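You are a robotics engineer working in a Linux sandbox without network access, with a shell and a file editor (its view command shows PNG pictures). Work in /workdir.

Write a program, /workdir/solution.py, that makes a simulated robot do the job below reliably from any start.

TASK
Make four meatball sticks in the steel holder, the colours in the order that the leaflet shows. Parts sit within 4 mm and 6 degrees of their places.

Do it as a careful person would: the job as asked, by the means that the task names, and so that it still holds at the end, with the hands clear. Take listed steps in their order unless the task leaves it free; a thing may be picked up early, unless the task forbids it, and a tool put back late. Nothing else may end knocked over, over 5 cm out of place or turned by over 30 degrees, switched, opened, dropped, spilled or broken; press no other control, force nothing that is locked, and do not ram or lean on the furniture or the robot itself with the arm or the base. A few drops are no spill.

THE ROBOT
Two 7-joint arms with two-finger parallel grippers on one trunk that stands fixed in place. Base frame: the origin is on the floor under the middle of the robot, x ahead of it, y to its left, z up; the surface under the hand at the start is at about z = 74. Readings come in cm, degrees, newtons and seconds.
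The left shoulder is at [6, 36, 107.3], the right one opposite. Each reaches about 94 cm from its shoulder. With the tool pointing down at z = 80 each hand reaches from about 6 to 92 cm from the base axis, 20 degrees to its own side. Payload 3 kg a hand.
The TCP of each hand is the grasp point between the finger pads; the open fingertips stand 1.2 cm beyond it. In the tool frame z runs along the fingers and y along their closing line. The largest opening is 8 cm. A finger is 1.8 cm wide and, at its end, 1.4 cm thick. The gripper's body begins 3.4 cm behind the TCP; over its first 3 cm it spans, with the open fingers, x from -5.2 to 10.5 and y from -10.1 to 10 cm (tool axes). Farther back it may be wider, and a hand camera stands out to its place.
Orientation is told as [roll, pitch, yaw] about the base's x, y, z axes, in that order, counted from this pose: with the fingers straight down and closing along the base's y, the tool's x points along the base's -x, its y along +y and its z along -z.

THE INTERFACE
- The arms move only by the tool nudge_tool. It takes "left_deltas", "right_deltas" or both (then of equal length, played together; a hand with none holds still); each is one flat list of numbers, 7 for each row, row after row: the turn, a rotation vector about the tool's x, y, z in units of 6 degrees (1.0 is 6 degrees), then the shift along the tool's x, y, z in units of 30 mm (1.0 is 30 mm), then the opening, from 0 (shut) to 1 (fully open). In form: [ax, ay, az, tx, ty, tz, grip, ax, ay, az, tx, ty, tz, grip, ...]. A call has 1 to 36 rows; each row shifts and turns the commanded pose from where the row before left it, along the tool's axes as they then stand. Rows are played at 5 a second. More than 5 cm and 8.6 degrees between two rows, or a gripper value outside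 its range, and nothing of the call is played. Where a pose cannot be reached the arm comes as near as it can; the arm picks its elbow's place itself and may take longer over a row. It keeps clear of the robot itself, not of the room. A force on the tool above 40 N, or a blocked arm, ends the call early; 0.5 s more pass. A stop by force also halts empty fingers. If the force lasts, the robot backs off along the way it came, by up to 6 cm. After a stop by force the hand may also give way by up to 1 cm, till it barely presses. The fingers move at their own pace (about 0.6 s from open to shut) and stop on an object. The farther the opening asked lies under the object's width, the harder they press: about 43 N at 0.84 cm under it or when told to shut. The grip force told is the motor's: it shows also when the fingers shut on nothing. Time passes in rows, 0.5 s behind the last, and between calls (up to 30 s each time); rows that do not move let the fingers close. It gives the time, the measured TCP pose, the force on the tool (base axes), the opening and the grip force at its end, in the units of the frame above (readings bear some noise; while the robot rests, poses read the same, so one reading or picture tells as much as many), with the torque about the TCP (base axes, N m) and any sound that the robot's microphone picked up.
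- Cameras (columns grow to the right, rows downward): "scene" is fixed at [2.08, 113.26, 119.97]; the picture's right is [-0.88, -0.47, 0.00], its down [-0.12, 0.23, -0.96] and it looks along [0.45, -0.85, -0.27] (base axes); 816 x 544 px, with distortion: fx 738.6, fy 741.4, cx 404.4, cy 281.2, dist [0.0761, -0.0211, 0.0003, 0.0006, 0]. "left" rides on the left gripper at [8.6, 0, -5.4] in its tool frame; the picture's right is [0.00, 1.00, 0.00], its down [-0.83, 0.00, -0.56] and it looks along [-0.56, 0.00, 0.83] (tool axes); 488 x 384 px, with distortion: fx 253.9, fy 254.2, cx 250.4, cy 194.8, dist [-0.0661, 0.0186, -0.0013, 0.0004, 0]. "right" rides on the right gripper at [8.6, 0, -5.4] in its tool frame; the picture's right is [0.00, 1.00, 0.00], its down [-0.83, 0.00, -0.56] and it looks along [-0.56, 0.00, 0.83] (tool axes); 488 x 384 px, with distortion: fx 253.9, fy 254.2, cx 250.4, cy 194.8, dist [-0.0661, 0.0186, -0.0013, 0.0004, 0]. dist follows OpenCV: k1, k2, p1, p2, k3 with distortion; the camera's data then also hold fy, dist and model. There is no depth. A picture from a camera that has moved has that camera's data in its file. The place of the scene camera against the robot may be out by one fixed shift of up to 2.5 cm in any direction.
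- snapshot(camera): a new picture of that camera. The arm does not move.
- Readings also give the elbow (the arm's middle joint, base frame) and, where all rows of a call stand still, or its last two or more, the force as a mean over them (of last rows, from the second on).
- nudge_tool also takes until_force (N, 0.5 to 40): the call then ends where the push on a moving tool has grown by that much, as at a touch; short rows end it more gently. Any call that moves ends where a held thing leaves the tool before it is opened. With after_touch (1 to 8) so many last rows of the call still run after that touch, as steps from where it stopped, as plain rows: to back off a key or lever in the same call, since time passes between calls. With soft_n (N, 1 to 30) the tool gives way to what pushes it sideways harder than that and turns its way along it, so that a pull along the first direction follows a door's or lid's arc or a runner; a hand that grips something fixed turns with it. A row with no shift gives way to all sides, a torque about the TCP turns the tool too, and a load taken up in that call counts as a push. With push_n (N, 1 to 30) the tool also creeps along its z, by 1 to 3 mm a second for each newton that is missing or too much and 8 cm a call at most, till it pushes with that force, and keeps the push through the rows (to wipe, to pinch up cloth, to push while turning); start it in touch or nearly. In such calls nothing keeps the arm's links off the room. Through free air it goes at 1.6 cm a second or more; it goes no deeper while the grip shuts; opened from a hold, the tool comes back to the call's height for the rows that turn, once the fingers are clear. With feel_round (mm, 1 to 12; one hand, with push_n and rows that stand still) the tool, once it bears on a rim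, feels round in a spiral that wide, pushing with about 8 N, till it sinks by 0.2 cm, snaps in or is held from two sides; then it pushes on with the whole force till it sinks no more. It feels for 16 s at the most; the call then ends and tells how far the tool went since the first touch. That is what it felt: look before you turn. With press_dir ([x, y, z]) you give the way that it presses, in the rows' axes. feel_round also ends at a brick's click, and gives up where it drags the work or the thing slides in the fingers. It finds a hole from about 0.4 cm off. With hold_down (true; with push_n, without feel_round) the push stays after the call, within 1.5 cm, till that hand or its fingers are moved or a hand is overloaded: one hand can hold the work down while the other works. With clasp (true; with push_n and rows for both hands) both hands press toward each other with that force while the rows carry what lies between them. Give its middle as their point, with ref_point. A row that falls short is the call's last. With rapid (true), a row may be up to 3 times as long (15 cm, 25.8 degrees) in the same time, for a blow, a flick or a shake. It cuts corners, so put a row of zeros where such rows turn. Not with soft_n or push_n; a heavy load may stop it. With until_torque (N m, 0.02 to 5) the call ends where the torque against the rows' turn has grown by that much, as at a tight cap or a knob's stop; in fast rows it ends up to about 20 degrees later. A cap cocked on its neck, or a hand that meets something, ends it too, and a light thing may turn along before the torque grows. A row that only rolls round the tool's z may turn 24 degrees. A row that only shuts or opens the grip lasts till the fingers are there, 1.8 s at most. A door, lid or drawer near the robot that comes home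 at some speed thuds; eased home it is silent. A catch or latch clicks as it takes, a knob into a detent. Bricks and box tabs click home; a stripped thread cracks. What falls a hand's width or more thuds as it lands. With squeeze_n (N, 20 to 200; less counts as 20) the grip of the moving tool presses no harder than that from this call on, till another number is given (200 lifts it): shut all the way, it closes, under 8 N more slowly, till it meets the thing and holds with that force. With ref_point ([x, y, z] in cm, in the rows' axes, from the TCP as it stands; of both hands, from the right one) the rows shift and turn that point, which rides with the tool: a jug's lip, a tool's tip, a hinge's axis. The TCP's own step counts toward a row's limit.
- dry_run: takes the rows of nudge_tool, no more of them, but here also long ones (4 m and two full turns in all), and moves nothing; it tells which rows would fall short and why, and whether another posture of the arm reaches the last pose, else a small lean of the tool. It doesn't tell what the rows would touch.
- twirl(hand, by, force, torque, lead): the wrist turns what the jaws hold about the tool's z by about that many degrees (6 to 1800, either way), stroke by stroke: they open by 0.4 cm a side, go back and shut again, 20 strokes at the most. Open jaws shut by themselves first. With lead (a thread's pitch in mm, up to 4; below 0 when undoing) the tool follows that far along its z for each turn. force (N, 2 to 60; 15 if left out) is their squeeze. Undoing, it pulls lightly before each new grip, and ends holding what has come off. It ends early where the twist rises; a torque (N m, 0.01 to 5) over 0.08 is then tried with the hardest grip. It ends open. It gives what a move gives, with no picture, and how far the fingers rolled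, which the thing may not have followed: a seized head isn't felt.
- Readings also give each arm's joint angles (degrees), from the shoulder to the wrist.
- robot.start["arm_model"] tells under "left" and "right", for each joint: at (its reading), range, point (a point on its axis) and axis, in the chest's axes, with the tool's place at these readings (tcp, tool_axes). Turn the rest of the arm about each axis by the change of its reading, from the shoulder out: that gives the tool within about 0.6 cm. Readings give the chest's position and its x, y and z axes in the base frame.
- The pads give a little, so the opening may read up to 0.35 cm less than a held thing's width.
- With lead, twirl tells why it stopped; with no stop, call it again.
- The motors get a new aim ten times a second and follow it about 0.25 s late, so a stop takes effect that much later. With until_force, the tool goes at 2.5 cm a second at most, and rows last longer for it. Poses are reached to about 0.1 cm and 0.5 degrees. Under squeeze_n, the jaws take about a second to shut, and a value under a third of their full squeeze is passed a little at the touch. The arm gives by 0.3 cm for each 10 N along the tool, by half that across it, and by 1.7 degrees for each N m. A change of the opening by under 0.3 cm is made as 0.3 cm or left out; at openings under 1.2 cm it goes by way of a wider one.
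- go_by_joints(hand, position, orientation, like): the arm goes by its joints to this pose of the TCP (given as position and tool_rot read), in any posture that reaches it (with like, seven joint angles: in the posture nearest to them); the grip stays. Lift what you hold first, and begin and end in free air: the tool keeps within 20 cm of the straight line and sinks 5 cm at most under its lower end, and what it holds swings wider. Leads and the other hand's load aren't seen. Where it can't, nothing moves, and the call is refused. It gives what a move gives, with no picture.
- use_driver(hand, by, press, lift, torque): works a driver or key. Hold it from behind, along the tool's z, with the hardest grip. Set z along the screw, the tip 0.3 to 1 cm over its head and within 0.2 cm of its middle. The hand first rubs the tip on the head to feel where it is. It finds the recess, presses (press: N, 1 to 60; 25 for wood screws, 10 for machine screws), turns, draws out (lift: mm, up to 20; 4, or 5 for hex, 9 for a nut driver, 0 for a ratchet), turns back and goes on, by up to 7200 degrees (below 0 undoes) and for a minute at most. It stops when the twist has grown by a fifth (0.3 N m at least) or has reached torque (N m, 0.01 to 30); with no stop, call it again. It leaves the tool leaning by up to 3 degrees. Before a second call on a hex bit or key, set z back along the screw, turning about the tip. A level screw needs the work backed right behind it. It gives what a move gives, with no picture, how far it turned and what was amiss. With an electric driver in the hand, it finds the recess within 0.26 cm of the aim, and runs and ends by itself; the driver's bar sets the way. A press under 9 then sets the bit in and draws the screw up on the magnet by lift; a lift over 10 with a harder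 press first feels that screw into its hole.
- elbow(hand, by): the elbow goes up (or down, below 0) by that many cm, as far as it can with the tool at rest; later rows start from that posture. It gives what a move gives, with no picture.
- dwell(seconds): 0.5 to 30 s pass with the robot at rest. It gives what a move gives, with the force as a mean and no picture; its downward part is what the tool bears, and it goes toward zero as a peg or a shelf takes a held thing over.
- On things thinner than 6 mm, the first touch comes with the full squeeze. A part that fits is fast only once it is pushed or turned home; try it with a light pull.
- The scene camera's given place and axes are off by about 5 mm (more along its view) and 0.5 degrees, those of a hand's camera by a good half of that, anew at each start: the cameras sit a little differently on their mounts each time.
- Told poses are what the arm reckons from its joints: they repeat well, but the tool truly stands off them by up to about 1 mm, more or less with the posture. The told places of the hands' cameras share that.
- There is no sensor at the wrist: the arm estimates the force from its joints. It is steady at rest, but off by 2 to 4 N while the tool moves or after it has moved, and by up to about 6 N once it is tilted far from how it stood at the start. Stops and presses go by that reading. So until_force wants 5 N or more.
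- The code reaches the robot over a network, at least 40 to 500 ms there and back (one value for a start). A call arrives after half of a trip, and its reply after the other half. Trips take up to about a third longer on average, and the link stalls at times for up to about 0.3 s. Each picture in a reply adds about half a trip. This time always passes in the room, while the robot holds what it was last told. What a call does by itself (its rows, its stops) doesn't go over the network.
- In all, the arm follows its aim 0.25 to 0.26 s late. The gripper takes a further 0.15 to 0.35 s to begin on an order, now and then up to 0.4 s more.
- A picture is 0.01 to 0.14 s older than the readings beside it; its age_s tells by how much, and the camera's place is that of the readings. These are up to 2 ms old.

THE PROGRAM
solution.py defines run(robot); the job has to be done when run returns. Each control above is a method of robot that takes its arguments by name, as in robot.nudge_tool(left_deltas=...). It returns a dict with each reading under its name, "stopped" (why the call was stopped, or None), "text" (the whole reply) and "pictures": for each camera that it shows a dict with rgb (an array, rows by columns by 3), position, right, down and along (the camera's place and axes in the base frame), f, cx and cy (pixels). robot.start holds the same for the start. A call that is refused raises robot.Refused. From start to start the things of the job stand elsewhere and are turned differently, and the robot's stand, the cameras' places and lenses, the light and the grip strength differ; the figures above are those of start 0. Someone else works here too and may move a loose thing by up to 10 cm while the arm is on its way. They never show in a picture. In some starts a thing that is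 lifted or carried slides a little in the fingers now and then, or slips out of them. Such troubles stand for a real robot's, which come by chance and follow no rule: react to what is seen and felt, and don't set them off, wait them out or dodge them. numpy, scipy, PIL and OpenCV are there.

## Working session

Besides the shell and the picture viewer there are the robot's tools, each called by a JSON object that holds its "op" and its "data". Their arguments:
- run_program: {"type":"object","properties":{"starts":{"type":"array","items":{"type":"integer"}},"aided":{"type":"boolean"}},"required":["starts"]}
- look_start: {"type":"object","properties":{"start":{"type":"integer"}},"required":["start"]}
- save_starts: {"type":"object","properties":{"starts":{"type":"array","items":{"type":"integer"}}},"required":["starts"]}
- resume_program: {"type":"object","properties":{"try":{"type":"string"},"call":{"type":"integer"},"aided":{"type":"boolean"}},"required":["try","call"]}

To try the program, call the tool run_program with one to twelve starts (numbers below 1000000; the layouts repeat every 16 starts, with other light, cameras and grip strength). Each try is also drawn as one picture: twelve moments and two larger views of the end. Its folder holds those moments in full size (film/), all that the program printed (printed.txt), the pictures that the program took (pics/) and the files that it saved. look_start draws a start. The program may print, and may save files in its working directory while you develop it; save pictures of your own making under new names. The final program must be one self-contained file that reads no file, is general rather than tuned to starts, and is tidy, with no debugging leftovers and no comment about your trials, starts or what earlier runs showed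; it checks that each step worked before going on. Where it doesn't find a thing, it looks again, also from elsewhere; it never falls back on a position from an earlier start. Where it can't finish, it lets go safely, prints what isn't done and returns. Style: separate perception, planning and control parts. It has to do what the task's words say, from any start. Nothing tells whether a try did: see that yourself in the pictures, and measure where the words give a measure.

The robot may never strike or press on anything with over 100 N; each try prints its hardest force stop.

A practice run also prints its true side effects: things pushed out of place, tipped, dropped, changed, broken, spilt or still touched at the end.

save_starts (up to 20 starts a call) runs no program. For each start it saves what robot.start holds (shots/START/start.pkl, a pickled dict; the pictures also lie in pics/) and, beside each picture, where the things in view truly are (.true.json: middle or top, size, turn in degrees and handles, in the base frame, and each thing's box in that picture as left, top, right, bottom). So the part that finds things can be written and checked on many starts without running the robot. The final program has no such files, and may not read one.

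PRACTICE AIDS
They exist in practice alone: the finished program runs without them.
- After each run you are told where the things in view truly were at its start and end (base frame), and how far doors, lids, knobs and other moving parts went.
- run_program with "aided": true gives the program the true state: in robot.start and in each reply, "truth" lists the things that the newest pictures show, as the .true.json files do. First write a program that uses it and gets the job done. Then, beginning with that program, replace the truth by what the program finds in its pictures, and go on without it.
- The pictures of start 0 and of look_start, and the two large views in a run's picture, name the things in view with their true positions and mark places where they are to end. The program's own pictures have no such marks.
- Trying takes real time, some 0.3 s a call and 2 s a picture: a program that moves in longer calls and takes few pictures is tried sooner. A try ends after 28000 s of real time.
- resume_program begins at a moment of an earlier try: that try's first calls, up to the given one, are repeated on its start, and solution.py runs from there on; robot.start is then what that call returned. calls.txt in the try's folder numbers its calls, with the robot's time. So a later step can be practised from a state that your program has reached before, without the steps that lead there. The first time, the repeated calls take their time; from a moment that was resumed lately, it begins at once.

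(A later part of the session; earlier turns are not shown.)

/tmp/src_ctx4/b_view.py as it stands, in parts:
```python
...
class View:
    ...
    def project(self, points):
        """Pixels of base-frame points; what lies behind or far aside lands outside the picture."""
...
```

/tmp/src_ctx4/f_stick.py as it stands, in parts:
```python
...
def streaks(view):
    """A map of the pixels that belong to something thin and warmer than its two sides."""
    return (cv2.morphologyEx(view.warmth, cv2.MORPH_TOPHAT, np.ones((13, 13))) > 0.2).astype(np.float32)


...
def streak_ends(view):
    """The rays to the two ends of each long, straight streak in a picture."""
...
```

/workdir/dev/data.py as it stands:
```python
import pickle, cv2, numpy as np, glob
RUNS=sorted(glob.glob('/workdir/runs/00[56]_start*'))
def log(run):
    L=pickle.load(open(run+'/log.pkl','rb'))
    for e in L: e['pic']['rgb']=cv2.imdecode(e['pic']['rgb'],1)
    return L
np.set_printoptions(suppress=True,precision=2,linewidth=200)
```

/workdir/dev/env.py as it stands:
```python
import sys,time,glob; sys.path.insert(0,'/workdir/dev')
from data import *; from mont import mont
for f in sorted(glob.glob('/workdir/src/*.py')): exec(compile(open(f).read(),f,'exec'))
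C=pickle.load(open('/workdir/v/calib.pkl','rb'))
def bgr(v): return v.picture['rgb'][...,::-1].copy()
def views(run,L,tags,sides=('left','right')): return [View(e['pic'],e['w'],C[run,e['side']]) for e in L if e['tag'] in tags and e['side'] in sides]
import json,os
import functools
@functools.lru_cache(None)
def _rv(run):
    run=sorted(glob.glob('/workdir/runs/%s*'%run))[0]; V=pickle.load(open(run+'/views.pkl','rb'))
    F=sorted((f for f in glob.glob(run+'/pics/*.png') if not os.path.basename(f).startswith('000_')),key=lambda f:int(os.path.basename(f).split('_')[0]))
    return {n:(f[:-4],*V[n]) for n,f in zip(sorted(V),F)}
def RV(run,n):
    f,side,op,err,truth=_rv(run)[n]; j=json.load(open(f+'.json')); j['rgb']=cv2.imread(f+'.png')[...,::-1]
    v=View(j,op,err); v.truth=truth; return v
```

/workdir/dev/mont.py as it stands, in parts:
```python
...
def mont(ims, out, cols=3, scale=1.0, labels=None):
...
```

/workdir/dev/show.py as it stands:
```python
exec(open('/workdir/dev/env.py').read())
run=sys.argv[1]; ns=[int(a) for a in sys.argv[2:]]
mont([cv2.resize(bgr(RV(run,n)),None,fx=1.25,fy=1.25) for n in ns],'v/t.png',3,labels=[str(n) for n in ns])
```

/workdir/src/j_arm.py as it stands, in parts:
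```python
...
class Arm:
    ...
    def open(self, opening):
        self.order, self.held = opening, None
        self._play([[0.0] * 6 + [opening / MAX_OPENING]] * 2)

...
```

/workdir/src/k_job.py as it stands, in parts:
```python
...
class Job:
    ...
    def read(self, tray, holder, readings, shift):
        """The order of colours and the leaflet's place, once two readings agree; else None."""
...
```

```bash
cd /workdir && ls runs | tail -12; for s in 0 2 5; do echo "=== $s"; grep -n "!!\|DROP\|DRY\|stopped\|fallen_sticks\|plan_fallen\|measure_fallen\|FINAL" runs/017_start$s/out.txt | cut -c1-260 | head -70; done
```

```text
013_start13
013_start7
014_start11
014_start12
015_start11
015_start3
016_start10
016_start5
017_start0
017_start2
017_start5
017_start9
=== 0
56:DROP [77.83  8.96 93.03  0.    0.    0.3 ]
59:!! forced drop
91:      = fallen_sticks  -> ()
117:!! no stick stands in socket 1
135:    = fallen_sticks  -> (S[ 95.75 -11.18  75.33]>[85.7 -8.5 84.7])
137:    = plan_fallen_looks  -> (right, ([ 83.56 -13.7   92.64   0.   -30.     0.  ], [ 85.63  -5.97  92.64   0.   -30.     0.  ]))
143:    = measure_fallen ((V135, V138), S[ 95.75 -11.18  75.33]>[85.7 -8.5 84.7]) -> (None, False)
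144:!! a fallen stick is not where it was
162:    = fallen_sticks  -> ()
178:    = fallen_sticks  -> ()
193:DROP [ 77.12   3.55  93.1    0.1   -9.9  -30.  ]
196:!! forced drop
228:      = fallen_sticks  -> ()
254:!! no stick stands in socket 1
272:    = fallen_sticks  -> ()
288:    = fallen_sticks  -> ()
303:DROP [ 75.24  -1.05  93.02   0.2  -10.2    0.2 ]
306:!! forced drop
338:      = fallen_sticks  -> (S[62.23 -1.88 77.99]>[75.96 -1.36 75.31])
365:!! no stick stands in socket 1
369:    = plan_fallen_looks  -> (right, ([69.95  2.38 90.65  0.    0.    0.  ], [70.25 -5.62 90.65  0.    0.    0.  ]))
375:    = measure_fallen ((V341, V344), S[62.23 -1.88 77.99]>[75.96 -1.36 75.31]) -> (S[75.92 -1.37 75.09]>[62.17 -1.86 77.68], True)
376:    = plan_fallen_stick  -> Plan(-23 S[75.92 -1.37 75.09]>[62.17 -1.86 77.68] left pick [ 70.12  -1.57  77.4    0.   -10.     2.07] place None)
397:    = plan_fallen_looks  -> (left, ([41.78 -1.95 88.19  0.    0.    0.  ], [49.78 -1.96 88.19  0.    0.    0.  ]))
402:    = measure_fallen ((V362, V365), S[44.77 -8.96 74.19]>[44.8   5.04 74.19]) -> (S[44.74 -9.11 74.17]>[44.8   4.89 74.17], True)
403:    = plan_fallen_stick  -> Plan(-69 S[44.74 -9.11 74.17]>[44.8   4.89 74.17] right pick [44.77 -1.28 75.93  0.   30.   89.76] place [-60.01   0.  ])
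411:        #371 r 9 F [44.7, -1.28, 75.5] [0.0, 29.9, 89.6] w 2.0 [0.6, 0.7, -0.3] stopped in row 9 (right hand): the force on the tool changed by as much as was asked; the commanded pose now l
419:      #378 r 16 F [64.27, 9.8, 84.05] [0.1, -60.3, -0.1] w 0.26 [-1.7, 0.6, -0.3] stopped in row 16 (right hand): the force on the tool changed by as much as was asked; the commanded pose now 
445:DROP [76.46 -9.95 93.18 -0.1   0.    0.2 ]
448:!! forced drop
480:      = fallen_sticks  -> (S[67.16 -5.65 76.78]>[ 79.73 -11.58  75.08], S[67.03 -5.59 76.8 ]>[ 79.6  -11.52  75.1 ], S[67.27 -5.7  76.76]>[ 79.84 -11.64  75.07], S[67.28 -5.7  76.76]>[ 79.85 -11.64  75.07], S[67.34 -5.73 76.76]>[ 79.91 -11.67  75.06], S[66
507:!! no stick stands in socket 2
511:    = plan_fallen_looks  -> (right, ([76.15 -5.   89.93  0.    0.    0.  ], [ 72.74 -12.23  89.93   0.     0.     0.  ]))
517:    = measure_fallen ((V452, V455), S[67.16 -5.65 76.78]>[ 79.73 -11.58  75.08]) -> (S[ 79.19 -11.42  75.06]>[66.63 -5.45 76.73], True)
518:    = plan_fallen_stick  -> Plan(-50 S[ 79.19 -11.42  75.06]>[66.63 -5.45 76.73] right pick [ 71.37  -7.71  77.27   0.    10.   154.57] place [-73.15  30.  ])
529:      #462 DRY right hand would fall short: row 5, 6 (row 5: joint 5 at its end (1 is at the shoulder); short by 0.9 cm and 9.0 degrees; no clear posture reaches the last pose from here; it does with the tool turned by [-4.0, -2.0, -14.0] degrees about the
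530:      #463 DRY right hand would fall short: row 6 (row 6: joint 2, 5 at its end (1 is at the shoulder); short by 6.1 cm and 1.0 degrees; no clear posture reaches the last pose from here; it does with the tool turned by [-4.0, -2.0, -14.0] degrees about the
531:      #464 DRY right hand would fall short: row 7 (row 7: joint 2, 5 at its end (1 is at the shoulder); short by 6.2 cm and 1.0 degrees; no clear posture reaches the last pose from here; it does with the tool turned by [-4.0, -2.0, -14.0] degrees about the
532:      #465 DRY right hand would fall short: row 7 (row 7: joint 2, 5 at its end (1 is at the shoulder); short by 6.1 cm and 1.0 degrees; no clear posture reaches the last pose from here; it does with the tool turned by [-4.0, -2.0, -14.0] degrees about the
534:      #468 DRY right hand would fall short: row 5 (row 5: joint 2, 5 at its end (1 is at the shoulder); short by 3.7 cm and 6.0 degrees; no clear posture reaches the last pose from here; it does with the tool turned by [-4.0, -2.0, -14.0] degrees about the
535:      #469 DRY right hand would fall short: row 5, 6 (row 5: joint 5, 7 at its end (1 is at the shoulder); short by 1.2 cm and 3.0 degrees; no clear posture reaches the last pose from here; it does with the tool turned by [-4.0, -2.0, -14.0] degrees about 
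536:      #470 DRY right hand would fall short: row 6 (row 6: joint 2, 5 at its end (1 is at the shoulder); short by 6.1 cm and 1.0 degrees; no clear posture reaches the last pose from here; it does with the tool turned by [-4.0, -2.0, -14.0] degrees about the
537:      #471 DRY right hand would fall short: row 6 (row 6: joint 2, 5 at its end (1 is at the shoulder); short by 3.7 cm and 6.0 degrees; no clear posture reaches the last pose from here; it does with the tool turned by [-4.0, -2.0, -14.0] degrees about the
538:!! the right hand has no way to [65.  3. 89.]
577:      = fallen_sticks  -> ()
604:!! no stick stands in socket 2
608:    = plan_fallen_looks  -> (left, ([41.85 -2.   88.19  0.    0.    0.  ], [49.85 -2.01 88.19  0.    0.    0.  ]))
613:    = measure_fallen ((V529, V532), S[44.84 -9.01 74.19]>[44.86  4.98 74.19]) -> (S[44.89 -8.96 74.13]>[44.81  5.04 74.15], True)
614:    = plan_fallen_stick  -> Plan(-69 S[44.89 -8.96 74.13]>[44.81  5.04 74.15] right pick [44.85 -1.14 75.93  0.   30.   90.33] place [-59.92   0.  ])
622:        #538 r 9 F [44.9, -1.14, 75.51] [0.0, 29.8, 90.6] w 2.0 [0.8, 0.6, -1.3] stopped in row 9 (right hand): the force on the tool changed by as much as was asked; the commanded pose now l
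630:      #545 r 16 F [64.24, 3.27, 84.08] [-0.3, -60.0, 0.4] w 0.29 [-0.9, 1.5, 1.1] stopped in row 16 (right hand): the force on the tool changed by as much as was asked; the commanded pose now 
657:    = fallen_sticks  -> ()
673:    = fallen_sticks  -> ()
675:!! no stick is known that a hand can take
693:    = fallen_sticks  -> ()
705:      #626 DRY right hand would fall short: row 1 (row 1: joint 1 at its end (1 is at the shoulder); short by 4.5 cm and 0.0 degrees; another posture of the arm reaches the last pose)
706:      #627 DRY right hand would fall short: row 2 (row 2: joint 1 at its end (1 is at the shoulder); short by 3.7 cm and 2.0 degrees; another posture of the arm reaches the last pose)
707:      #628 DRY right hand would fall short: row 1, 2 (row 1: joint 1 at its end (1 is at the shoulder); short by 3.4 cm and 2.0 degrees; another posture of the arm reaches the last pose)
708:      #629 DRY right hand would fall short: row 1, 2 (row 1: joint 1 at its end (1 is at the shoulder); short by 0.0 cm and 4.0 degrees; another posture of the arm reaches the last pose)
714:    = fallen_sticks  -> ()
716:!! no stick is known that a hand can take
734:    = fallen_sticks  -> ()
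750:    = fallen_sticks  -> ()
752:!! no stick is known that a hand can take
770:    = fallen_sticks  -> (S[62.8  13.84 75.23]>[66.18  9.01 87.93], S[ 97.51 -11.26  75.69]>[85.88 -8.73 83.06])
772:    = plan_fallen_looks  -> (left, ([68.77 13.72 95.58  0.    0.    0.  ], [62.21  9.13 95.58  0.    0.    0.  ]))
777:    = measure_fallen ((V693, V696), S[62.8  13.84 75.23]>[66.18  9.01 87.93]) -> (None, False)
778:!! a fallen stick is not where it was
796:    = fallen_sticks  -> ()
812:    = fallen_sticks  -> ()
=== 2
56:DROP [ 82.32  14.69  93.12   0.2  -10.   -30.  ]
59:!! forced drop
91:      = fallen_sticks  -> (S[88.07 28.66 75.57]>[82.73 15.73 75.07], S[87.98 28.45 75.57]>[82.64 15.52 75.06], S[87.98 28.44 75.56]>[82.64 15.51 75.06], S[88.   28.49 75.57]>[82.66 15.56 75.06], S[88.01 28.52 75.57]>[82.67 15.59 75.06], S[87.97 28.42 75.56]
117:!! no stick stands in socket 1
121:    = plan_fallen_looks  -> (left, ([ 85.25  20.67  88.82   0.   -20.     0.  ], [ 77.86  23.72  88.82   0.   -20.     0.  ]))
126:    = measure_fallen ((V115, V118), S[88.07 28.66 75.57]>[82.73 15.73 75.07]) -> (S[82.94 16.02 74.97]>[88.31 28.94 75.45], True)
127:    = plan_fallen_stick  -> Plan(17 S[82.94 16.02 74.97]>[88.31 28.94 75.45] left pick [  86.34   24.43   76.86    0.     50.   -127.57] place None)
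143:DROP [ 82.43   8.46  93.04   0.   -19.8  -29.9 ]
146:!! forced drop
178:      = fallen_sticks  -> (S[88.05 28.45 75.5 ]>[82.65 15.54 75.07], S[88.11 28.58 75.5 ]>[82.71 15.67 75.07], S[88.08 28.52 75.5 ]>[82.68 15.61 75.07], S[88.09 28.54 75.5 ]>[82.69 15.63 75.07], S[88.08 28.52 75.5 ]>[82.68 15.61 75.07], S[88.01 28.35 75.49
204:!! no stick stands in socket 1
208:    = plan_fallen_looks  -> (left, ([ 78.09  24.02  88.71   0.   -20.     0.  ], [ 85.47  20.95  88.71   0.   -20.     0.  ]))
213:    = measure_fallen ((V181, V184), S[82.94 16.02 74.97]>[88.31 28.94 75.45]) -> (S[82.91 15.88 74.96]>[88.29 28.79 75.43], True)
214:    = plan_fallen_stick  -> Plan(5 S[82.91 15.88 74.96]>[88.29 28.79 75.43] left pick [  83.46   17.2    76.83    0.     20.   -112.61] place None)
217:    = plan_fallen_looks  -> (left, ([ 87.88  13.62  86.81   0.   -30.   -30.  ], [ 80.01  15.07  86.81   0.   -30.   -30.  ]))
222:    = measure_fallen ((V187, V190), S[90.52 18.16 74.24]>[87.99  4.39 74.13]) -> (S[88.25  5.   74.08]>[90.72 18.78 74.19], True)
223:    = plan_fallen_stick  -> None
230:        #195 l 9 F [83.56, 17.19, 76.35] [-0.1, 20.1, -112.6] w 1.99 [-0.9, 0.8, 0.0] stopped in row 9 (left hand): the force on the tool changed by as much as was asked; the commanded pose now li
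242:    = plan_fallen_looks  -> (left, ([ 80.24  15.67  86.76   0.   -30.   -30.  ], [ 88.11  14.25  86.76   0.   -30.   -30.  ]))
247:    = measure_fallen ((V206, V209), S[88.25  5.   74.08]>[90.72 18.78 74.19]) -> (S[88.13  5.13 74.19]>[90.55 18.91 74.39], True)
248:    = plan_fallen_stick  -> None
250:    = plan_fallen_looks  -> (left, ([46.73  0.   88.24  0.    0.    0.  ], [54.73 -0.04 88.24  0.    0.    0.  ]))
255:    = measure_fallen ((V212, V215), S[49.69 -7.02 74.24]>[49.76  6.97 74.24]) -> (S[49.77 -7.02 74.1 ]>[49.65  6.98 74.1 ], True)
256:    = plan_fallen_stick  -> Plan(-69 S[49.77 -7.02 74.1 ]>[49.65  6.98 74.1 ] right pick [49.7   0.8  75.98  0.   30.   90.49] place [-60.02   0.  ])
264:        #221 r 9 F [49.79, 0.82, 75.52] [0.2, 29.9, 90.5] w 2.03 [1.1, -0.1, 0.4] stopped in row 9 (right hand): the force on the tool changed by as much as was asked; the commanded pose now l
272:      #228 r 16 F [69.3, 14.83, 84.14] [0.5, -60.1, -0.4] w 0.27 [0.5, 0.8, 3.3] stopped in row 16 (right hand): the force on the tool changed by as much as was asked; the commanded pose now 
285:    = plan_fallen_looks  -> (left, ([ 80.09  15.78  86.91   0.   -30.   -30.  ], [ 87.97  14.4   86.91   0.   -30.   -30.  ]))
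291:    = measure_fallen ((V240, V243), S[88.13  5.13 74.19]>[90.55 18.91 74.39]) -> (S[88.21  5.06 74.08]>[90.65 18.85 74.26], True)
292:    = plan_fallen_stick  -> None
307:DROP [ 81.21   2.71  93.19   0.3  -20.1  -14.9 ]
310:!! forced drop
342:      = fallen_sticks  -> (S[81.58  2.61 77.56]>[68.    5.86 76.51], S[68.27  5.8  76.53]>[81.84  2.55 77.58], S[68.37  5.77 76.54]>[81.94  2.52 77.59], S[68.09  5.84 76.52]>[81.67  2.59 77.57], S[81.58  2.61 77.56]>[68.01  5.86 76.51], S[81.61  2.6  77.56
368:!! no stick stands in socket 2
372:    = plan_fallen_looks  -> (left, ([ 80.18  15.72  86.8    0.   -30.   -30.  ], [ 88.06  14.33  86.8    0.   -30.   -30.  ]))
377:    = measure_fallen ((V306, V309), S[88.21  5.06 74.08]>[90.65 18.85 74.26]) -> (S[88.23  5.21 74.1 ]>[90.69 18.99 74.26], True)
378:    = plan_fallen_stick  -> None
380:    = plan_fallen_looks  -> (left, ([ 72.41   0.34  91.     0.   -10.     0.  ], [ 74.28   8.12  91.     0.   -10.     0.  ]))
385:    = measure_fallen ((V312, V315), S[81.58  2.61 77.56]>[68.    5.86 76.51]) -> (S[81.6   2.66 77.49]>[68.02  5.91 76.39], True)
386:    = plan_fallen_stick  -> Plan(-32 S[81.6   2.66 77.49]>[68.02  5.91 76.39] left pick [ 77.21   3.71  78.17   0.   -10.   -13.45] place None)
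405:    = plan_fallen_looks  -> (left, ([ 80.21  15.87  86.8    0.   -30.   -30.  ], [ 88.08  14.47  86.8    0.   -30.   -30.  ]))
410:    = measure_fallen ((V330, V333), S[88.23  5.21 74.1 ]>[90.69 18.99 74.26]) -> (S[88.27  5.21 74.04]>[90.69 18.99 74.23], True)
411:    = plan_fallen_stick  -> None
413:    = plan_fallen_looks  -> (left, ([46.89  0.02 88.24  0.    0.    0.  ], [54.89  0.04 88.24  0.    0.    0.  ]))
418:    = measure_fallen ((V336, V339), S[49.91 -6.97 74.24]>[49.87  7.03 74.24]) -> (S[49.93 -7.02 74.19]>[50.2   6.98 74.21], True)
419:    = plan_fallen_stick  -> Plan(-69 S[49.93 -7.02 74.19]>[50.2   6.98 74.21] right pick [50.08  0.8  75.98  0.   30.   88.89] place [-59.92   0.  ])
427:        #345 r 9 F [50.07, 0.78, 75.53] [-0.2, 29.9, 88.9] w 1.99 [1.0, 0.5, 1.3] stopped in row 9 (right hand): the force on the tool changed by as much as was asked; the commanded pose now l
435:      #352 r 16 F [69.45, 8.3, 84.07] [0.2, -60.2, -0.1] w 0.27 [0.7, 0.8, 3.6] stopped in row 16 (right hand): the force on the tool changed by as much as was asked; the commanded pose now 
448:    = plan_fallen_looks  -> (left, ([ 80.22  15.86  86.76   0.   -30.   -30.  ], [ 88.1   14.48  86.76   0.   -30.   -30.  ]))
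454:    = measure_fallen ((V364, V367), S[88.27  5.21 74.04]>[90.69 18.99 74.23]) -> (S[88.43  5.18 73.92]>[90.82 18.97 74.15], True)
455:    = plan_fallen_stick  -> None
471:DROP [ 81.15  -5.14  93.26   0.3  -20.     0.1 ]
474:!! forced drop
506:      = fallen_sticks  -> (S[72.13  3.86 76.59]>[82.08 -5.88 75.12], S[72.56  3.45 76.53]>[82.5  -6.3  75.06], S[72.9   3.1  76.48]>[82.85 -6.64 75.  ], S[90.63 17.9  74.21]>[88.25  4.11 73.88])
533:!! no stick stands in socket 3
537:    = plan_fallen_looks  -> (left, ([ 80.37  15.83  86.66   0.   -30.   -30.  ], [ 88.25  14.46  86.66   0.   -30.   -30.  ]))
542:    = measure_fallen ((V434, V437), S[88.43  5.18 73.92]>[90.82 18.97 74.15]) -> (S[88.21  5.21 74.1 ]>[90.65 19.   74.27], True)
543:    = plan_fallen_stick  -> None
545:    = plan_fallen_looks  -> (left, ([ 78.46   1.85  89.82   0.   -10.     0.  ], [ 72.86  -3.87  89.82   0.   -10.     0.  ]))
550:    = measure_fallen ((V440, V443), S[72.13  3.86 76.59]>[82.08 -5.88 75.12]) -> (S[82.06 -5.73 74.92]>[72.08  3.94 76.64], True)
551:    = plan_fallen_stick  -> Plan(-4 S[82.06 -5.73 74.92]>[72.08  3.94 76.64] right pick [ 78.73  -2.35  76.83   0.    20.   150.93] place None)
559:        #449 r 9 F [78.79, -2.31, 76.38] [0.2, 19.7, 150.7] w 2.57 [1.8, 1.6, 1.5] stopped in row 9 (right hand): the force on the tool changed by as much as was asked; the commanded pose now l
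563:!! the fingers did not get hold of a part
567:    = plan_fallen_looks  -> (left, ([ 80.18  15.87  86.81   0.   -30.   -30.  ], [ 88.06  14.48  86.81   0.   -30.   -30.  ]))
573:    = measure_fallen ((V457, V460), S[88.21  5.21 74.1 ]>[90.65 19.   74.27]) -> (S[88.25  5.16 74.05]>[90.66 18.95 74.26], True)
574:    = plan_fallen_stick  -> None
576:    = plan_fallen_looks  -> (left, ([ 72.84  -3.77  89.74   0.   -10.     0.  ], [ 78.4    1.98  89.74   0.   -10.     0.  ]))
581:    = measure_fallen ((V463, V466), S[82.06 -5.73 74.92]>[72.08  3.94 76.64]) -> (S[82.95 -6.33 74.95]>[71.98  2.18 76.78], True)
582:    = plan_fallen_stick  -> Plan(-22 S[82.95 -6.33 74.95]>[71.98  2.18 76.78] left pick [  76.12   -1.03   77.26    0.     10.   -217.81] place [-72.49   0.  ])
604:        #482 DRY left hand would fall short: row 2, 3 (row 2: joint 5, 6 at its end (1 is at the shoulder); short by 2.9 cm and 17.0 degrees; another posture of the arm reaches the last pose)
605:        #483 DRY left hand would fall short: row 2, 3 (row 2: joint 5, 6 at its end (1 is at the shoulder); short by 2.0 cm and 16.0 degrees; another posture of the arm reaches the last pose)
=== 5
57:DROP [ 82.83  10.11  93.22   0.6  -10.   -29.7 ]
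60:!! forced drop
92:      = fallen_sticks  -> (S[83.21  8.78 75.27]>[87.49 -4.53 75.87])
118:!! no stick stands in socket 1
122:    = plan_fallen_looks  -> (left, ([ 85.05  10.48  86.94   0.   -40.   -60.  ], [ 77.43   8.03  86.94   0.   -40.   -60.  ]))
127:    = measure_fallen ((V116, V119), S[83.21  8.78 75.27]>[87.49 -4.53 75.87]) -> (S[83.    9.65 75.06]>[87.29 -3.67 75.48], True)
128:    = plan_fallen_stick  -> Plan(44 S[83.    9.65 75.06]>[87.29 -3.67 75.48] left pick [  83.23    8.74   76.86    0.     40.   -207.12] place None)
144:DROP [ 82.48   4.06  93.18   0.   -20.2  -30.1 ]
147:!! forced drop
179:      = fallen_sticks  -> (S[83.14  9.63 74.9 ]>[87.32 -3.7  75.73], S[83.18  9.56 74.89]>[87.34 -3.78 75.74], S[83.14  9.65 74.9 ]>[87.31 -3.69 75.73], S[83.28  9.22 74.91]>[87.44 -4.12 75.77], S[83.3   9.16 74.93]>[87.47 -4.18 75.76], S[83.27  9.24 74.93
205:!! no stick stands in socket 1
223:    = fallen_sticks  -> ()
239:    = fallen_sticks  -> (S[83.27  9.41 74.83]>[87.53 -3.91 75.45], S[83.4   9.02 74.87]>[87.66 -4.31 75.43], S[83.56  8.51 74.91]>[87.83 -4.82 75.44], S[83.62  8.23 74.94]>[87.93 -5.08 75.44], S[83.63  8.17 74.96]>[87.96 -5.14 75.43], S[83.61  8.09 75.01]>
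241:    = plan_fallen_looks  -> (left, ([ 83.64   7.29  87.89   0.   -30.   -30.  ], [ 76.02   4.83  87.89   0.   -30.   -30.  ]))
247:    = measure_fallen ((V222, V225), S[83.    9.65 75.06]>[87.29 -3.67 75.48]) -> (S[83.03  9.76 75.05]>[87.32 -3.55 75.53], False)
248:    = plan_fallen_stick  -> Plan(41 S[83.03  9.76 75.05]>[87.32 -3.55 75.53] left pick [  83.49    8.73   76.85    0.     30.   -207.13] place None)
266:DROP [ 81.65  -3.22  93.19  -0.1  -19.7    0.1 ]
269:!! forced drop
301:      = fallen_sticks  -> (S[70.83  6.07 75.99]>[81.57 -2.8  77.43], S[82.83  8.9  75.52]>[87.87 -4.15 75.07])
328:!! no stick stands in socket 1
332:    = plan_fallen_looks  -> (left, ([ 82.85   4.33  87.91   0.   -30.     0.  ], [ 75.23   1.88  87.91   0.   -30.     0.  ]))
337:    = measure_fallen ((V293, V296), S[83.03  9.76 75.05]>[87.32 -3.55 75.53]) -> (S[83.08  9.73 75.06]>[87.37 -3.59 75.56], True)
338:    = plan_fallen_stick  -> Plan(41 S[83.08  9.73 75.06]>[87.37 -3.59 75.56] left pick [  83.55    8.7    76.85    0.     30.   -207.18] place None)
341:    = plan_fallen_looks  -> (left, ([ 77.3    4.72  90.67   0.   -10.     0.  ], [ 72.21  -1.45  90.67   0.   -10.     0.  ]))
346:    = measure_fallen ((V299, V302), S[70.83  6.07 75.99]>[81.57 -2.8  77.43]) -> (S[81.3  -2.71 77.54]>[70.47  6.09 76.4 ], True)
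347:    = plan_fallen_stick  -> Plan(-23 S[81.3  -2.71 77.54]>[70.47  6.09 76.4 ] left pick [ 77.81   0.14  78.21   0.   -10.   -39.1 ] place None)
366:    = plan_fallen_looks  -> (left, ([ 82.9    4.29  87.93   0.   -30.     0.  ], [ 75.28   1.85  87.93   0.   -30.     0.  ]))
371:    = measure_fallen ((V317, V320), S[83.08  9.73 75.06]>[87.37 -3.59 75.56]) -> (S[83.06  9.72 75.09]>[87.37 -3.59 75.57], True)
372:    = plan_fallen_stick  -> Plan(40 S[83.06  9.72 75.09]>[87.37 -3.59 75.57] left pick [  83.53    8.69   76.85    0.     30.   -207.08] place None)
375:    = plan_fallen_looks  -> (left, ([46.84 -2.02 88.21  0.    0.    0.  ], [54.84 -2.04 88.21  0.    0.    0.  ]))
380:    = measure_fallen ((V323, V326), S[49.81 -9.03 74.21]>[49.86  4.97 74.21]) -> (S[49.91 -9.03 74.07]>[50.01  4.97 74.09], True)
381:    = plan_fallen_stick  -> Plan(-69 S[49.91 -9.03 74.07]>[50.01  4.97 74.09] right pick [49.97 -1.21 75.95  0.   30.   89.59] place [-59.9   0. ])
389:        #332 r 9 F [49.98, -1.17, 75.52] [0.0, 30.0, 89.7] w 1.98 [-1.5, 1.6, 0.9] stopped in row 9 (right hand): the force on the tool changed by as much as was asked; the commanded pose now l
397:      #339 r 16 F [69.18, 9.8, 84.03] [-0.4, -60.0, 0.6] w 0.29 [1.4, 3.2, 0.6] stopped in row 16 (right hand): the force on the tool changed by as much as was asked; the commanded pose now 
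410:    = plan_fallen_looks  -> (right, ([ 83.71   1.23  87.95   0.   -30.    30.  ], [ 76.1   -1.23  87.95   0.   -30.    30.  ]))
415:    = measure_fallen ((V349, V352), S[83.06  9.72 75.09]>[87.37 -3.59 75.57]) -> (S[83.    9.86 75.07]>[87.39 -3.43 75.51], True)
416:    = plan_fallen_stick  -> Plan(57 S[83.    9.86 75.07]>[87.39 -3.43 75.51] left pick [  83.7     8.72   76.8     0.     20.   -206.72] place None)
432:DROP [ 81.59  -8.69  93.09   0.2  -10.2    0.1 ]
435:!! forced drop
467:      = fallen_sticks  -> (S[80.   -9.61 75.06]>[ 69.58 -18.96  75.1 ], S[80.09 -9.54 75.06]>[ 69.66 -18.88  75.11], S[80.1  -9.52 75.06]>[ 69.68 -18.87  75.11], S[80.1  -9.53 75.06]>[ 69.68 -18.87  75.11], S[80.   -9.61 75.06]>[ 69.58 -18.96  75.1 ], S[80
494:!! no stick stands in socket 2
498:    = plan_fallen_looks  -> (right, ([ 81.86   0.36  86.66   0.   -40.    30.  ], [ 74.26  -2.15  86.66   0.   -40.    30.  ]))
504:    = measure_fallen ((V419, V422), S[83.    9.86 75.07]>[87.39 -3.43 75.51]) -> (S[83.09  9.99 74.98]>[87.08 -3.4  75.72], True)
505:    = plan_fallen_stick  -> Plan(65 S[83.09  9.99 74.98]>[87.08 -3.4  75.72] left pick [  83.76    8.83   76.8     0.     20.   -208.41] place None)
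508:    = plan_fallen_looks  -> (right, ([ 78.46 -17.26  89.08   0.     0.     0.  ], [ 73.12 -11.31  89.08   0.     0.     0.  ]))
513:    = measure_fallen ((V425, V428), S[80.   -9.61 75.06]>[ 69.58 -18.96  75.1 ]) -> (S[80.   -9.61 75.07]>[ 69.58 -18.96  75.1 ], True)
514:    = plan_fallen_stick  -> Plan(-34 S[80.   -9.61 75.07]>[ 69.58 -18.96  75.1 ] right pick [ 70.92 -17.76  76.56   0.     0.    41.92] place None)
521:        #432 r 9 F [70.89, -17.76, 76.13] [-0.1, -0.1, 41.7] w 1.98 [0.0, 1.1, 0.5] stopped in row 9 (right hand): the force on the tool changed by as much as was asked; the commanded pose now l
533:    = plan_fallen_looks  -> (right, ([ 81.79   0.32  86.72   0.   -40.    30.  ], [ 74.12  -1.96  86.72   0.   -40.    30.  ]))
538:    = measure_fallen ((V443, V446), S[83.09  9.99 74.98]>[87.08 -3.4  75.72]) -> (S[83.27  9.94 74.91]>[87.32 -3.45 75.59], True)
539:    = plan_fallen_stick  -> Plan(74 S[83.27  9.94 74.91]>[87.32 -3.45 75.59] left pick [  83.94    8.78   76.8     0.     20.   -208.15] place None)
542:    = plan_fallen_looks  -> (left, ([54.82 -1.97 88.21  0.    0.    0.  ], [46.82 -1.94 88.21  0.    0.    0.  ]))
548:    = measure_fallen ((V451, V454), S[49.84  5.05 74.21]>[49.8  -8.95 74.21]) -> (S[49.96  5.05 74.14]>[49.86 -8.95 74.21], True)
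549:    = plan_fallen_stick  -> Plan(-69 S[49.96  5.05 74.14]>[49.86 -8.95 74.21] left pick [ 49.9   -2.77  75.95   0.    30.   -90.43] place [-59.73   0.  ])
556:        #458 l 9 F [49.89, -2.82, 75.52] [-0.1, 30.0, -90.3] w 2.02 [1.4, 1.0, -0.8] stopped in row 9 (left hand): the force on the tool changed by as much as was asked; the commanded pose now li
564:      #465 l 16 F [69.35, 3.28, 84.2] [0.1, -59.8, 0.0] w 0.29 [2.3, 0.7, 1.3] stopped in row 16 (left hand): the force on the tool changed by as much as was asked; the commanded pose now l
577:    = plan_fallen_looks  -> (right, ([ 85.01  -2.72  86.62   0.   -40.    60.  ], [ 77.35  -5.04  86.62   0.   -40.    60.  ]))
583:    = measure_fallen ((V477, V480), S[83.27  9.94 74.91]>[87.32 -3.45 75.59]) -> (S[82.91  9.79 75.17]>[87.26 -3.51 75.66], False)
584:    = plan_fallen_stick  -> Plan(74 S[82.91  9.79 75.17]>[87.26 -3.51 75.66] left pick [ 83.98   7.22  76.8    0.   -20.   -41.87] place None)
592:        #486 l 9 F [84.53, 6.84, 77.87] [0.5, -21.1, -42.1] w 3.17 [1.4, 3.0, -1.8] stopped in row 9 (left hand): the arm was blocked (hand on something outside); the commanded pose is now the m
594:!! the fingers did not get hold of a part
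598:    = plan_fallen_looks  -> (right, ([ 84.77  -2.74  86.78   0.   -40.    60.  ], [ 77.17  -5.23  86.78   0.   -40.    60.  ]))
604:    = measure_fallen ((V492, V495), S[82.91  9.79 75.17]>[87.26 -3.51 75.66]) -> (S[82.88  9.83 75.18]>[87.3  -3.44 75.61], False)
605:    = plan_fallen_stick  -> Plan(95 S[82.88  9.83 75.18]>[87.3  -3.44 75.61] left pick [ 83.96   7.27  76.8    0.   -20.   -41.56] place None)
613:        #501 l 9 F [84.5, 6.83, 77.83] [0.7, -21.4, -42.2] w 3.17 [0.8, 1.3, -0.5] stopped in row 9 (left hand): the arm was blocked (hand on something outside); the commanded pose is now the m
615:!! the fingers did not get hold of a part
619:    = plan_fallen_looks  -> (right, ([ 84.77  -2.67  86.76   0.   -40.    60.  ], [ 77.18  -5.2   86.76   0.   -40.    60.  ]))
625:    = measure_fallen ((V507, V510), S[82.88  9.83 75.18]>[87.3  -3.44 75.61]) -> (S[82.95  9.8  75.15]>[87.36 -3.48 75.57], True)
626:    = plan_fallen_stick  -> Plan(126 S[82.95  9.8  75.15]>[87.36 -3.48 75.57] left pick [ 84.03   7.24  76.8    0.   -20.   -41.64] place None)
634:        #516 l 9 F [84.6, 6.95, 77.67] [0.3, -21.4, -41.7] w 3.17 [2.5, 0.4, 2.1] stopped in row 9 (left hand): the arm was blocked (hand on something outside); the commanded pose is now the m
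```

```bash
cd /workdir && ls runs/017_start0 runs/017_start0/film; for s in 0 2 5; do grep FINAL runs/017_start$s/out.txt | cut -c1-1200; done; grep -n "look V" runs/017_start0/out.txt | awk '{print $2,$3,$4,$5,$6,$7}' | cut -c1-60 | sed -n 12,70p
```

```text
runs/017_start0:
calls.txt
film
film.png
out.txt
pics
printed.txt
solution.py
views.pkl

runs/017_start0/film:
00_0s.png
01_43s.png
02_83s.png
03_137s.png
04_196s.png
05_275s.png
06_386s.png
07_537s.png
08_700s.png
09_866s.png
10_1015s.png
11_1173s.png
FINAL [('stick', [84.4, 5.5, 74.2], 90), ('stick', [84.3, 0.5, 74.4], 92), ('stick', [65.6, 10.0, 83.3], 2), ('stick', [65.5, 3.3, 83.3], 2), ('black', [61.7, -27.5, 76.1], 0), ('fish', [74.0, -23.7, 76.1], 0), ('prawn', [67.2, 17.7, 76.1], 0), ('black', [52.6, 26.3, 75.2], 0), ('fish', [85.3, 32.1, 75.2], 0), ('prawn', [67.2, 27.8, 76.1], 0), ('black', [58.9, -21.2, 76.1], 0), ('prawn', [85.2, -32.2, 75.2], 0), ('prawn', [46.5, 12.0, 75.2], 0), ('black', [79.2, -22.3, 76.1], 0), ('fish', [71.9, 37.0, 75.2], 0), ('fish', [64.2, -35.8, 75.2], 0)]
FINAL [('stick', [70.7, 14.8, 83.3], 0), ('stick', [89.4, 12.1, 74.2], 90), ('stick', [70.7, 8.2, 83.3], 0), ('stick', [70.7, 1.8, 83.3], 0), ('black', [66.7, -22.5, 76.1], 0), ('fish', [90.5, -26.6, 75.2], 0), ('prawn', [51.5, 16.4, 75.2], 0), ('black', [67.8, 41.9, 75.2], 0), ('fish', [80.1, 29.6, 76.1], 0), ('prawn', [74.2, 32.5, 76.1], 0), ('black', [67.5, -17.8, 76.1], 0), ('prawn', [82.6, -23.8, 76.1], 0), ('prawn', [67.9, 22.7, 76.1], 0), ('black', [77.3, -19.4, 76.1], 0), ('fish', [83.6, 36.3, 76.1], 0), ('fish', [77.7, -31.7, 75.2], 0)]
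FINAL [('stick', [91.1, 7.0, 74.9], 95), ('stick', [78.3, 7.4, 75.9], 83), ('stick', [71.2, 9.7, 83.3], 3), ('stick', [70.6, 3.2, 83.3], 2), ('black', [58.6, -25.0, 75.3], 104), ('fish', [91.5, -36.9, 75.2], 0), ('prawn', [55.8, 9.4, 75.2], 0), ('black', [53.5, 26.5, 75.2], 0), ('fish', [77.8, 4.9, 76.1], 0), ('prawn', [72.8, 25.9, 76.1], 0), ('black', [67.6, -28.8, 76.1], 0), ('prawn', [75.8, -27.1, 76.1], 0), ('prawn', [58.6, -14.0, 75.2], 0), ('black', [90.5, -30.7, 75.2], 0), ('fish', [81.5, 21.3, 76.1], 0), ('fish', [84.5, -30.9, 76.1], 0)]
look V42 [68.6 -1.56 96.02] []
look V45 [77.7 7.08 97.96] [('stick',
look V50 [77.9 -7.37 97.9 ]
look V55 [77. 12.86 92.24] [('stick',
look V57 [77.02 6.35 92.42] [('stick',
look V65 [77.88 8.93 93.04] []
look V68 [65.68 6.59 95.19] []
look V70 [65.67 12.92 95.27] []
look V73 [64.17 12.43 95.23] []
look V75 [67.24 6.92 95.22] []
look V78 [ 49.62 29.07 104.78]
look V81 [ 66.79 32.01 100.94]
look V84 [70.25 38.96 96.95] [('fish',
look V87 [ 53.86 9.04 102.77]
look V90 [64.59 12.52 97. ]
look V93 [64.42 3.57 96.89] []
look V96 [58.71 9.7 93.97] []
look V99 [54.7 14.74 94.93] []
look V102 [56.7 4.79 96.97] []
look V105 [65.71 6.61 95.24] []
look V107 [65.62 12.93 95.31] []
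look V110 [64.18 12.45 95.19] []
look V112 [67.22 6.91 95.23] []
look V115 [ 51.85 19.02 106.86]
look V118 [ 68.76 21.96 102.95]
look V121 [72.22 28.99 98.99] []
look V124 [ 55.71 -1.04 104.87]
look V127 [66.5 2.33 98.89] []
look V130 [66.56 -6.66 99.11] []
look V135 [ 83.6 -13.91 92.91]
look V138 [85.54 -6.08 92.68] []
look V141 [ 46.61 -23.93 102.92]
look V144 [ 63.78 -27.13 98.99]
look V147 [ 67.18 -34.05 95.04]
look V150 [ 50.59 -4.03 101.01]
look V153 [61.83 -6.34 95.01] []
look V156 [61.71 2.74 95. ]
look V161 [ 46.64 24.13 102.98]
look V164 [63.83 26.8 99.06] [('prawn',
look V167 [67.31 33.93 94.79] []
look V170 [ 50.65 4.18 101.05]
look V173 [61.48 7.54 94.99] []
look V176 [61.46 -1.39 94.9 ]
look V179 [74.89 1.32 92.3 ]
look V181 [78. 6.72 92.14] [('stick',
look V189 [77.16 3.52 93.15] []
look V192 [65.63 6.55 95.22] []
look V194 [65.7 12.88 95.24] []
look V197 [64.15 12.59 95.28] []
look V199 [67.27 6.86 95.13] []
look V202 [ 54.69 32.99 103.93]
look V205 [71.76 36.04 99.93] [('fish',
look V208 [75.3 42.93 95.91] []
look V211 [ 58.9 12.87 101.96]
look V214 [69.49 16.32 95.89] [('prawn',
look V217 [69.52 7.43 96. ]
look V220 [58.55 9.62 93.92] []
look V223 [54.72 14.74 94.9 ]
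look V226 [56.67 4.7 96.96] []
```

View /workdir/start0/pics/000_scene.png

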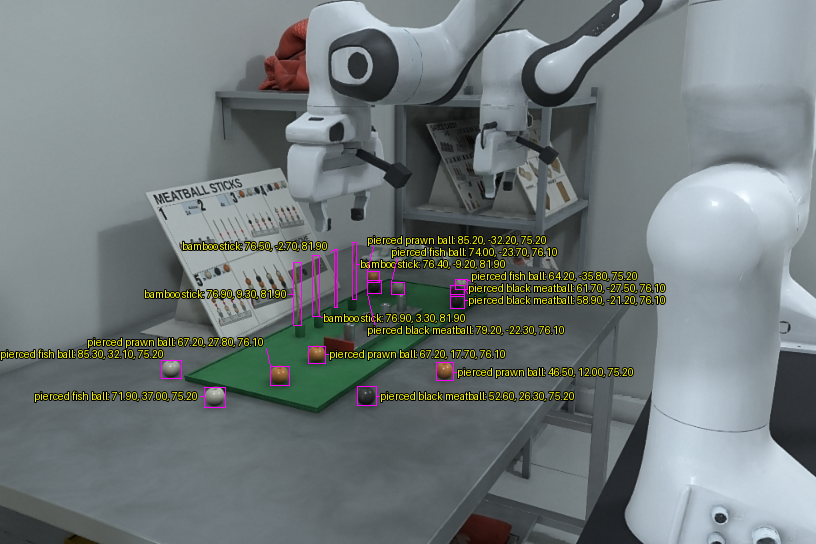

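```bash
cd /workdir && grep -n "look V" runs/017_start0/out.txt | awk '{print $3,$4,$5,$6,$7}' | cut -c1-40 | tail -32 | tr '\n' ' '; python dev/show.py 017_start0 205 214 217 220 223 226
```

```text
V1067 [ 51.76 18.92 106.87] V1070 [ 68.74 22.01 102.94] V1073 [72.34 29.04 98.96] [] V1076 [ 55.89 -1.07 105.01] V1079 [66.57 2.42 98.87] [('stick', V1088 [66.44 -6.65 98.99] [] V1093 [ 82.99 -14.12 90.08] V1096 [84.8 -6.11 90.24] [] V1099 [ 46.71 -24.19 102.81] V1102 [ 63.72 -27.13 99.13] V1105 [ 67.14 -34.1 95.04] V1108 [ 50.76 -3.91 100.89] V1111 [61.72 -6.35 95.05] [] V1114 [61.73 2.73 95.02] [('stick', V1119 [ 46.92 23.99 102.89] V1122 [63.7 27.01 98.9 ] V1125 [67.2 33.99 94.88] [] V1128 [ 50.96 4.04 101.1 V1131 [61.64 7.56 94.96] [('stick', V1134 [61.54 -1.38 95.09] [] V1137 [ 54.86 32.91 104.09] V1140 [71.72 36.06 99.87] [('fish', V1143 [75.34 42.95 95.93] [] V1146 [ 58.78 12.94 102.06] V1149 [69.63 16.36 95.95] [('prawn', V1152 [69.62 7.48 95.97] [('stick', V1157 [ 54.81 -33.09 103.94] V1160 [ 71.74 -36.16 100. V1163 [ 75.24 -43.05 96.03] V1166 [ 58.76 -13.08 102.13] V1169 [ 69.76 -15.1 95.94] V1172 [69.86 -6.24 95.98] [] 
```

View /workdir/v/t.png

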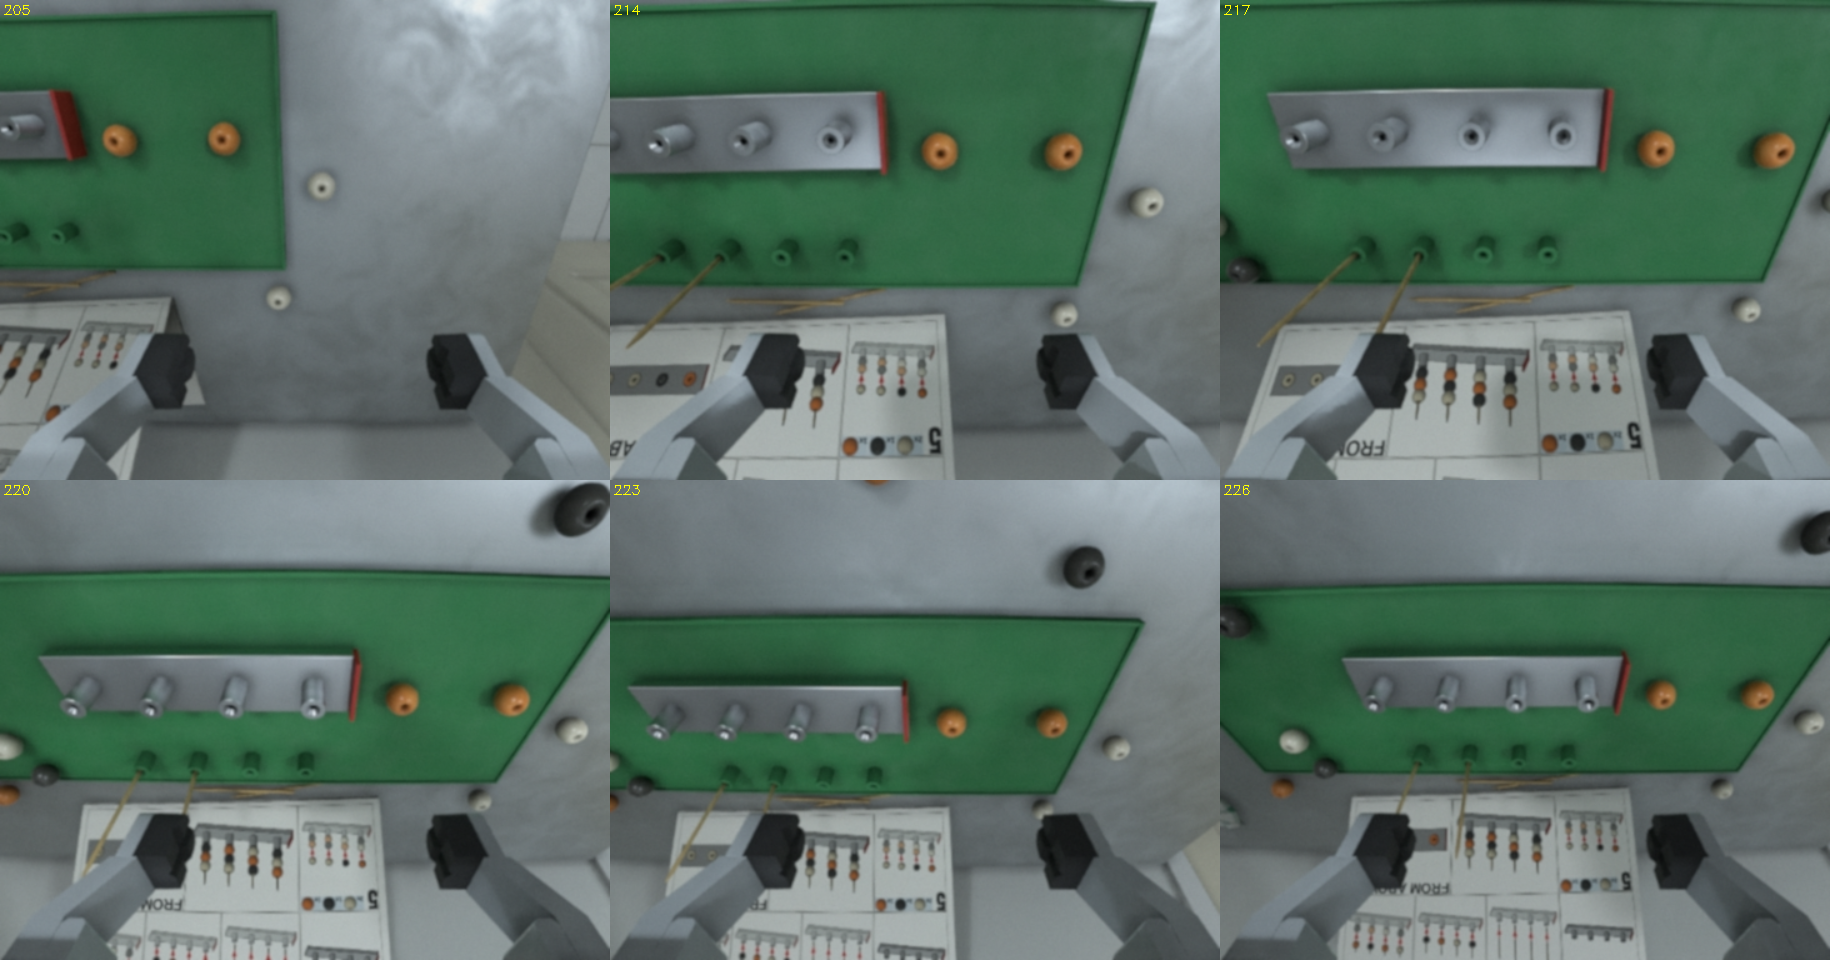

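```bash
cd /workdir && cat dev/q1.py; cat dev/s1.py; cat > dev/t1.py <<'E'
exec(open('/workdir/dev/env.py').read())
run=sys.argv[1]; ns=[int(a) for a in sys.argv[2:]]
ims=[]
for n in ns:
    v=RV(run,n); im=bgr(v); m=streaks(v)*v.free>0; im[m]=(0,0,255)
    im=cv2.resize(im,None,fx=1.25,fy=1.25)
    for e in streak_ends(v):
        p=v.project(v.origin+e*10)*1.25; cv2.line(im,tuple(p[0].astype(int)),tuple(p[1].astype(int)),(255,255,0),1)
    ims.append(im)
mont(ims,'v/t.png',3,labels=[str(n) for n in ns])
E
python dev/t1.py 017_start0 78 81 84 87 90 93
```

```text
exec(open('/workdir/dev/b9.py').read().rsplit('if __name__',1)[0])
def searches(name):
    t=open(glob.glob('/workdir/runs/%s*'%name)[0]+'/out.txt').read()
    for blk in t.split('> search')[1:]:
        blk=re.split(r'\n> ',blk)[0]
        yield [int(n) for n in re.findall(r'look V(\d+)',blk)]
if __name__=='__main__':
  for name in ['012_start10','012_start5','012_start8','014_start12','014_start11']:
    sc=scene_of(name); print(name,sc.holder.origin,sc.holder.yaw)
    for ns in list(searches(name))[:8]:
        vs=[RV(name,n) for n in ns[:4]]
        tray=find_tray(vs,74); h=find_holder(vs,sc.tray,74)
        print('  ',ns[:4],tray and tray.origin,h and (h.origin,round(h.yaw,1)),[t['centre'][:2] for t in vs[-1].truth if 'stick' in t['name'] and t['centre'][2]>83])
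exec(open('/workdir/dev/p3.py').read().rsplit('if __name__',1)[0])
rng=np.random.default_rng(1)
def state(name,nseat):
    sc=full(name,(0,0,0,0)); sc.seated={k:sc.seated[k] for k in range(nseat)}
    st=sorted(sc.stands,key=lambda p:-p[1]); sc.sticks=[Stick(p,p+14*UP) for p in st[nseat+1:]]
    return sc,st[nseat]
if __name__=='__main__':
  sc,_=state('016_start5',3); s=Stick(np.array([83.6,12.6,79.0]),np.array([77.6,.6,75.05])); sc.sticks.append(s); sc.balls=[Ball(np.array([77.8,4.8,76.1]),FISH)]
  t=time.time(); p=plan_fallen_stick(sc,s,3); print(p and (p.cost,p.side,p.pick,p.place),time.time()-t)
  for name in sys.argv[1:]:
    for it in range(24):
        sc,st=state(name,it%4); ang=rng.uniform(0,360); foot=st+np.r_[rng.normal(0,2,2),0]; tip=foot+14*heading(ang)
        foot[2]=sc.ground(foot)+.2; tip[2]=sc.ground(tip)+.2
        x,y,_=sc.leaflet.inner(tip); 
        if y<0 and abs(x)<21: 
            for el in range(0,60,2):
                tip=foot+14*(heading(ang)*np.cos(np.radians(el))+UP*np.sin(np.radians(el))); x,y,z=sc.leaflet.inner(tip)
                if y>-z*np.tan(LEAFLET_LEAN): break
        s=Stick(foot,foot+14*unit(tip-foot)); sc.sticks.append(s); t=time.time(); p=plan_fallen_stick(sc,s,it%4)
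        lk=plan_fallen_looks(sc,s)
        print(name,it%4,foot,round(ang),round(s.tip[2]),'NOLOOK' if lk is None else '',p and (round(p.cost+85),p.side,p.pick[4:],'skew',round((p.pick[5]-ang+90)%180-90),p.place is not None),round(time.time()-t,1),flush=True)
```

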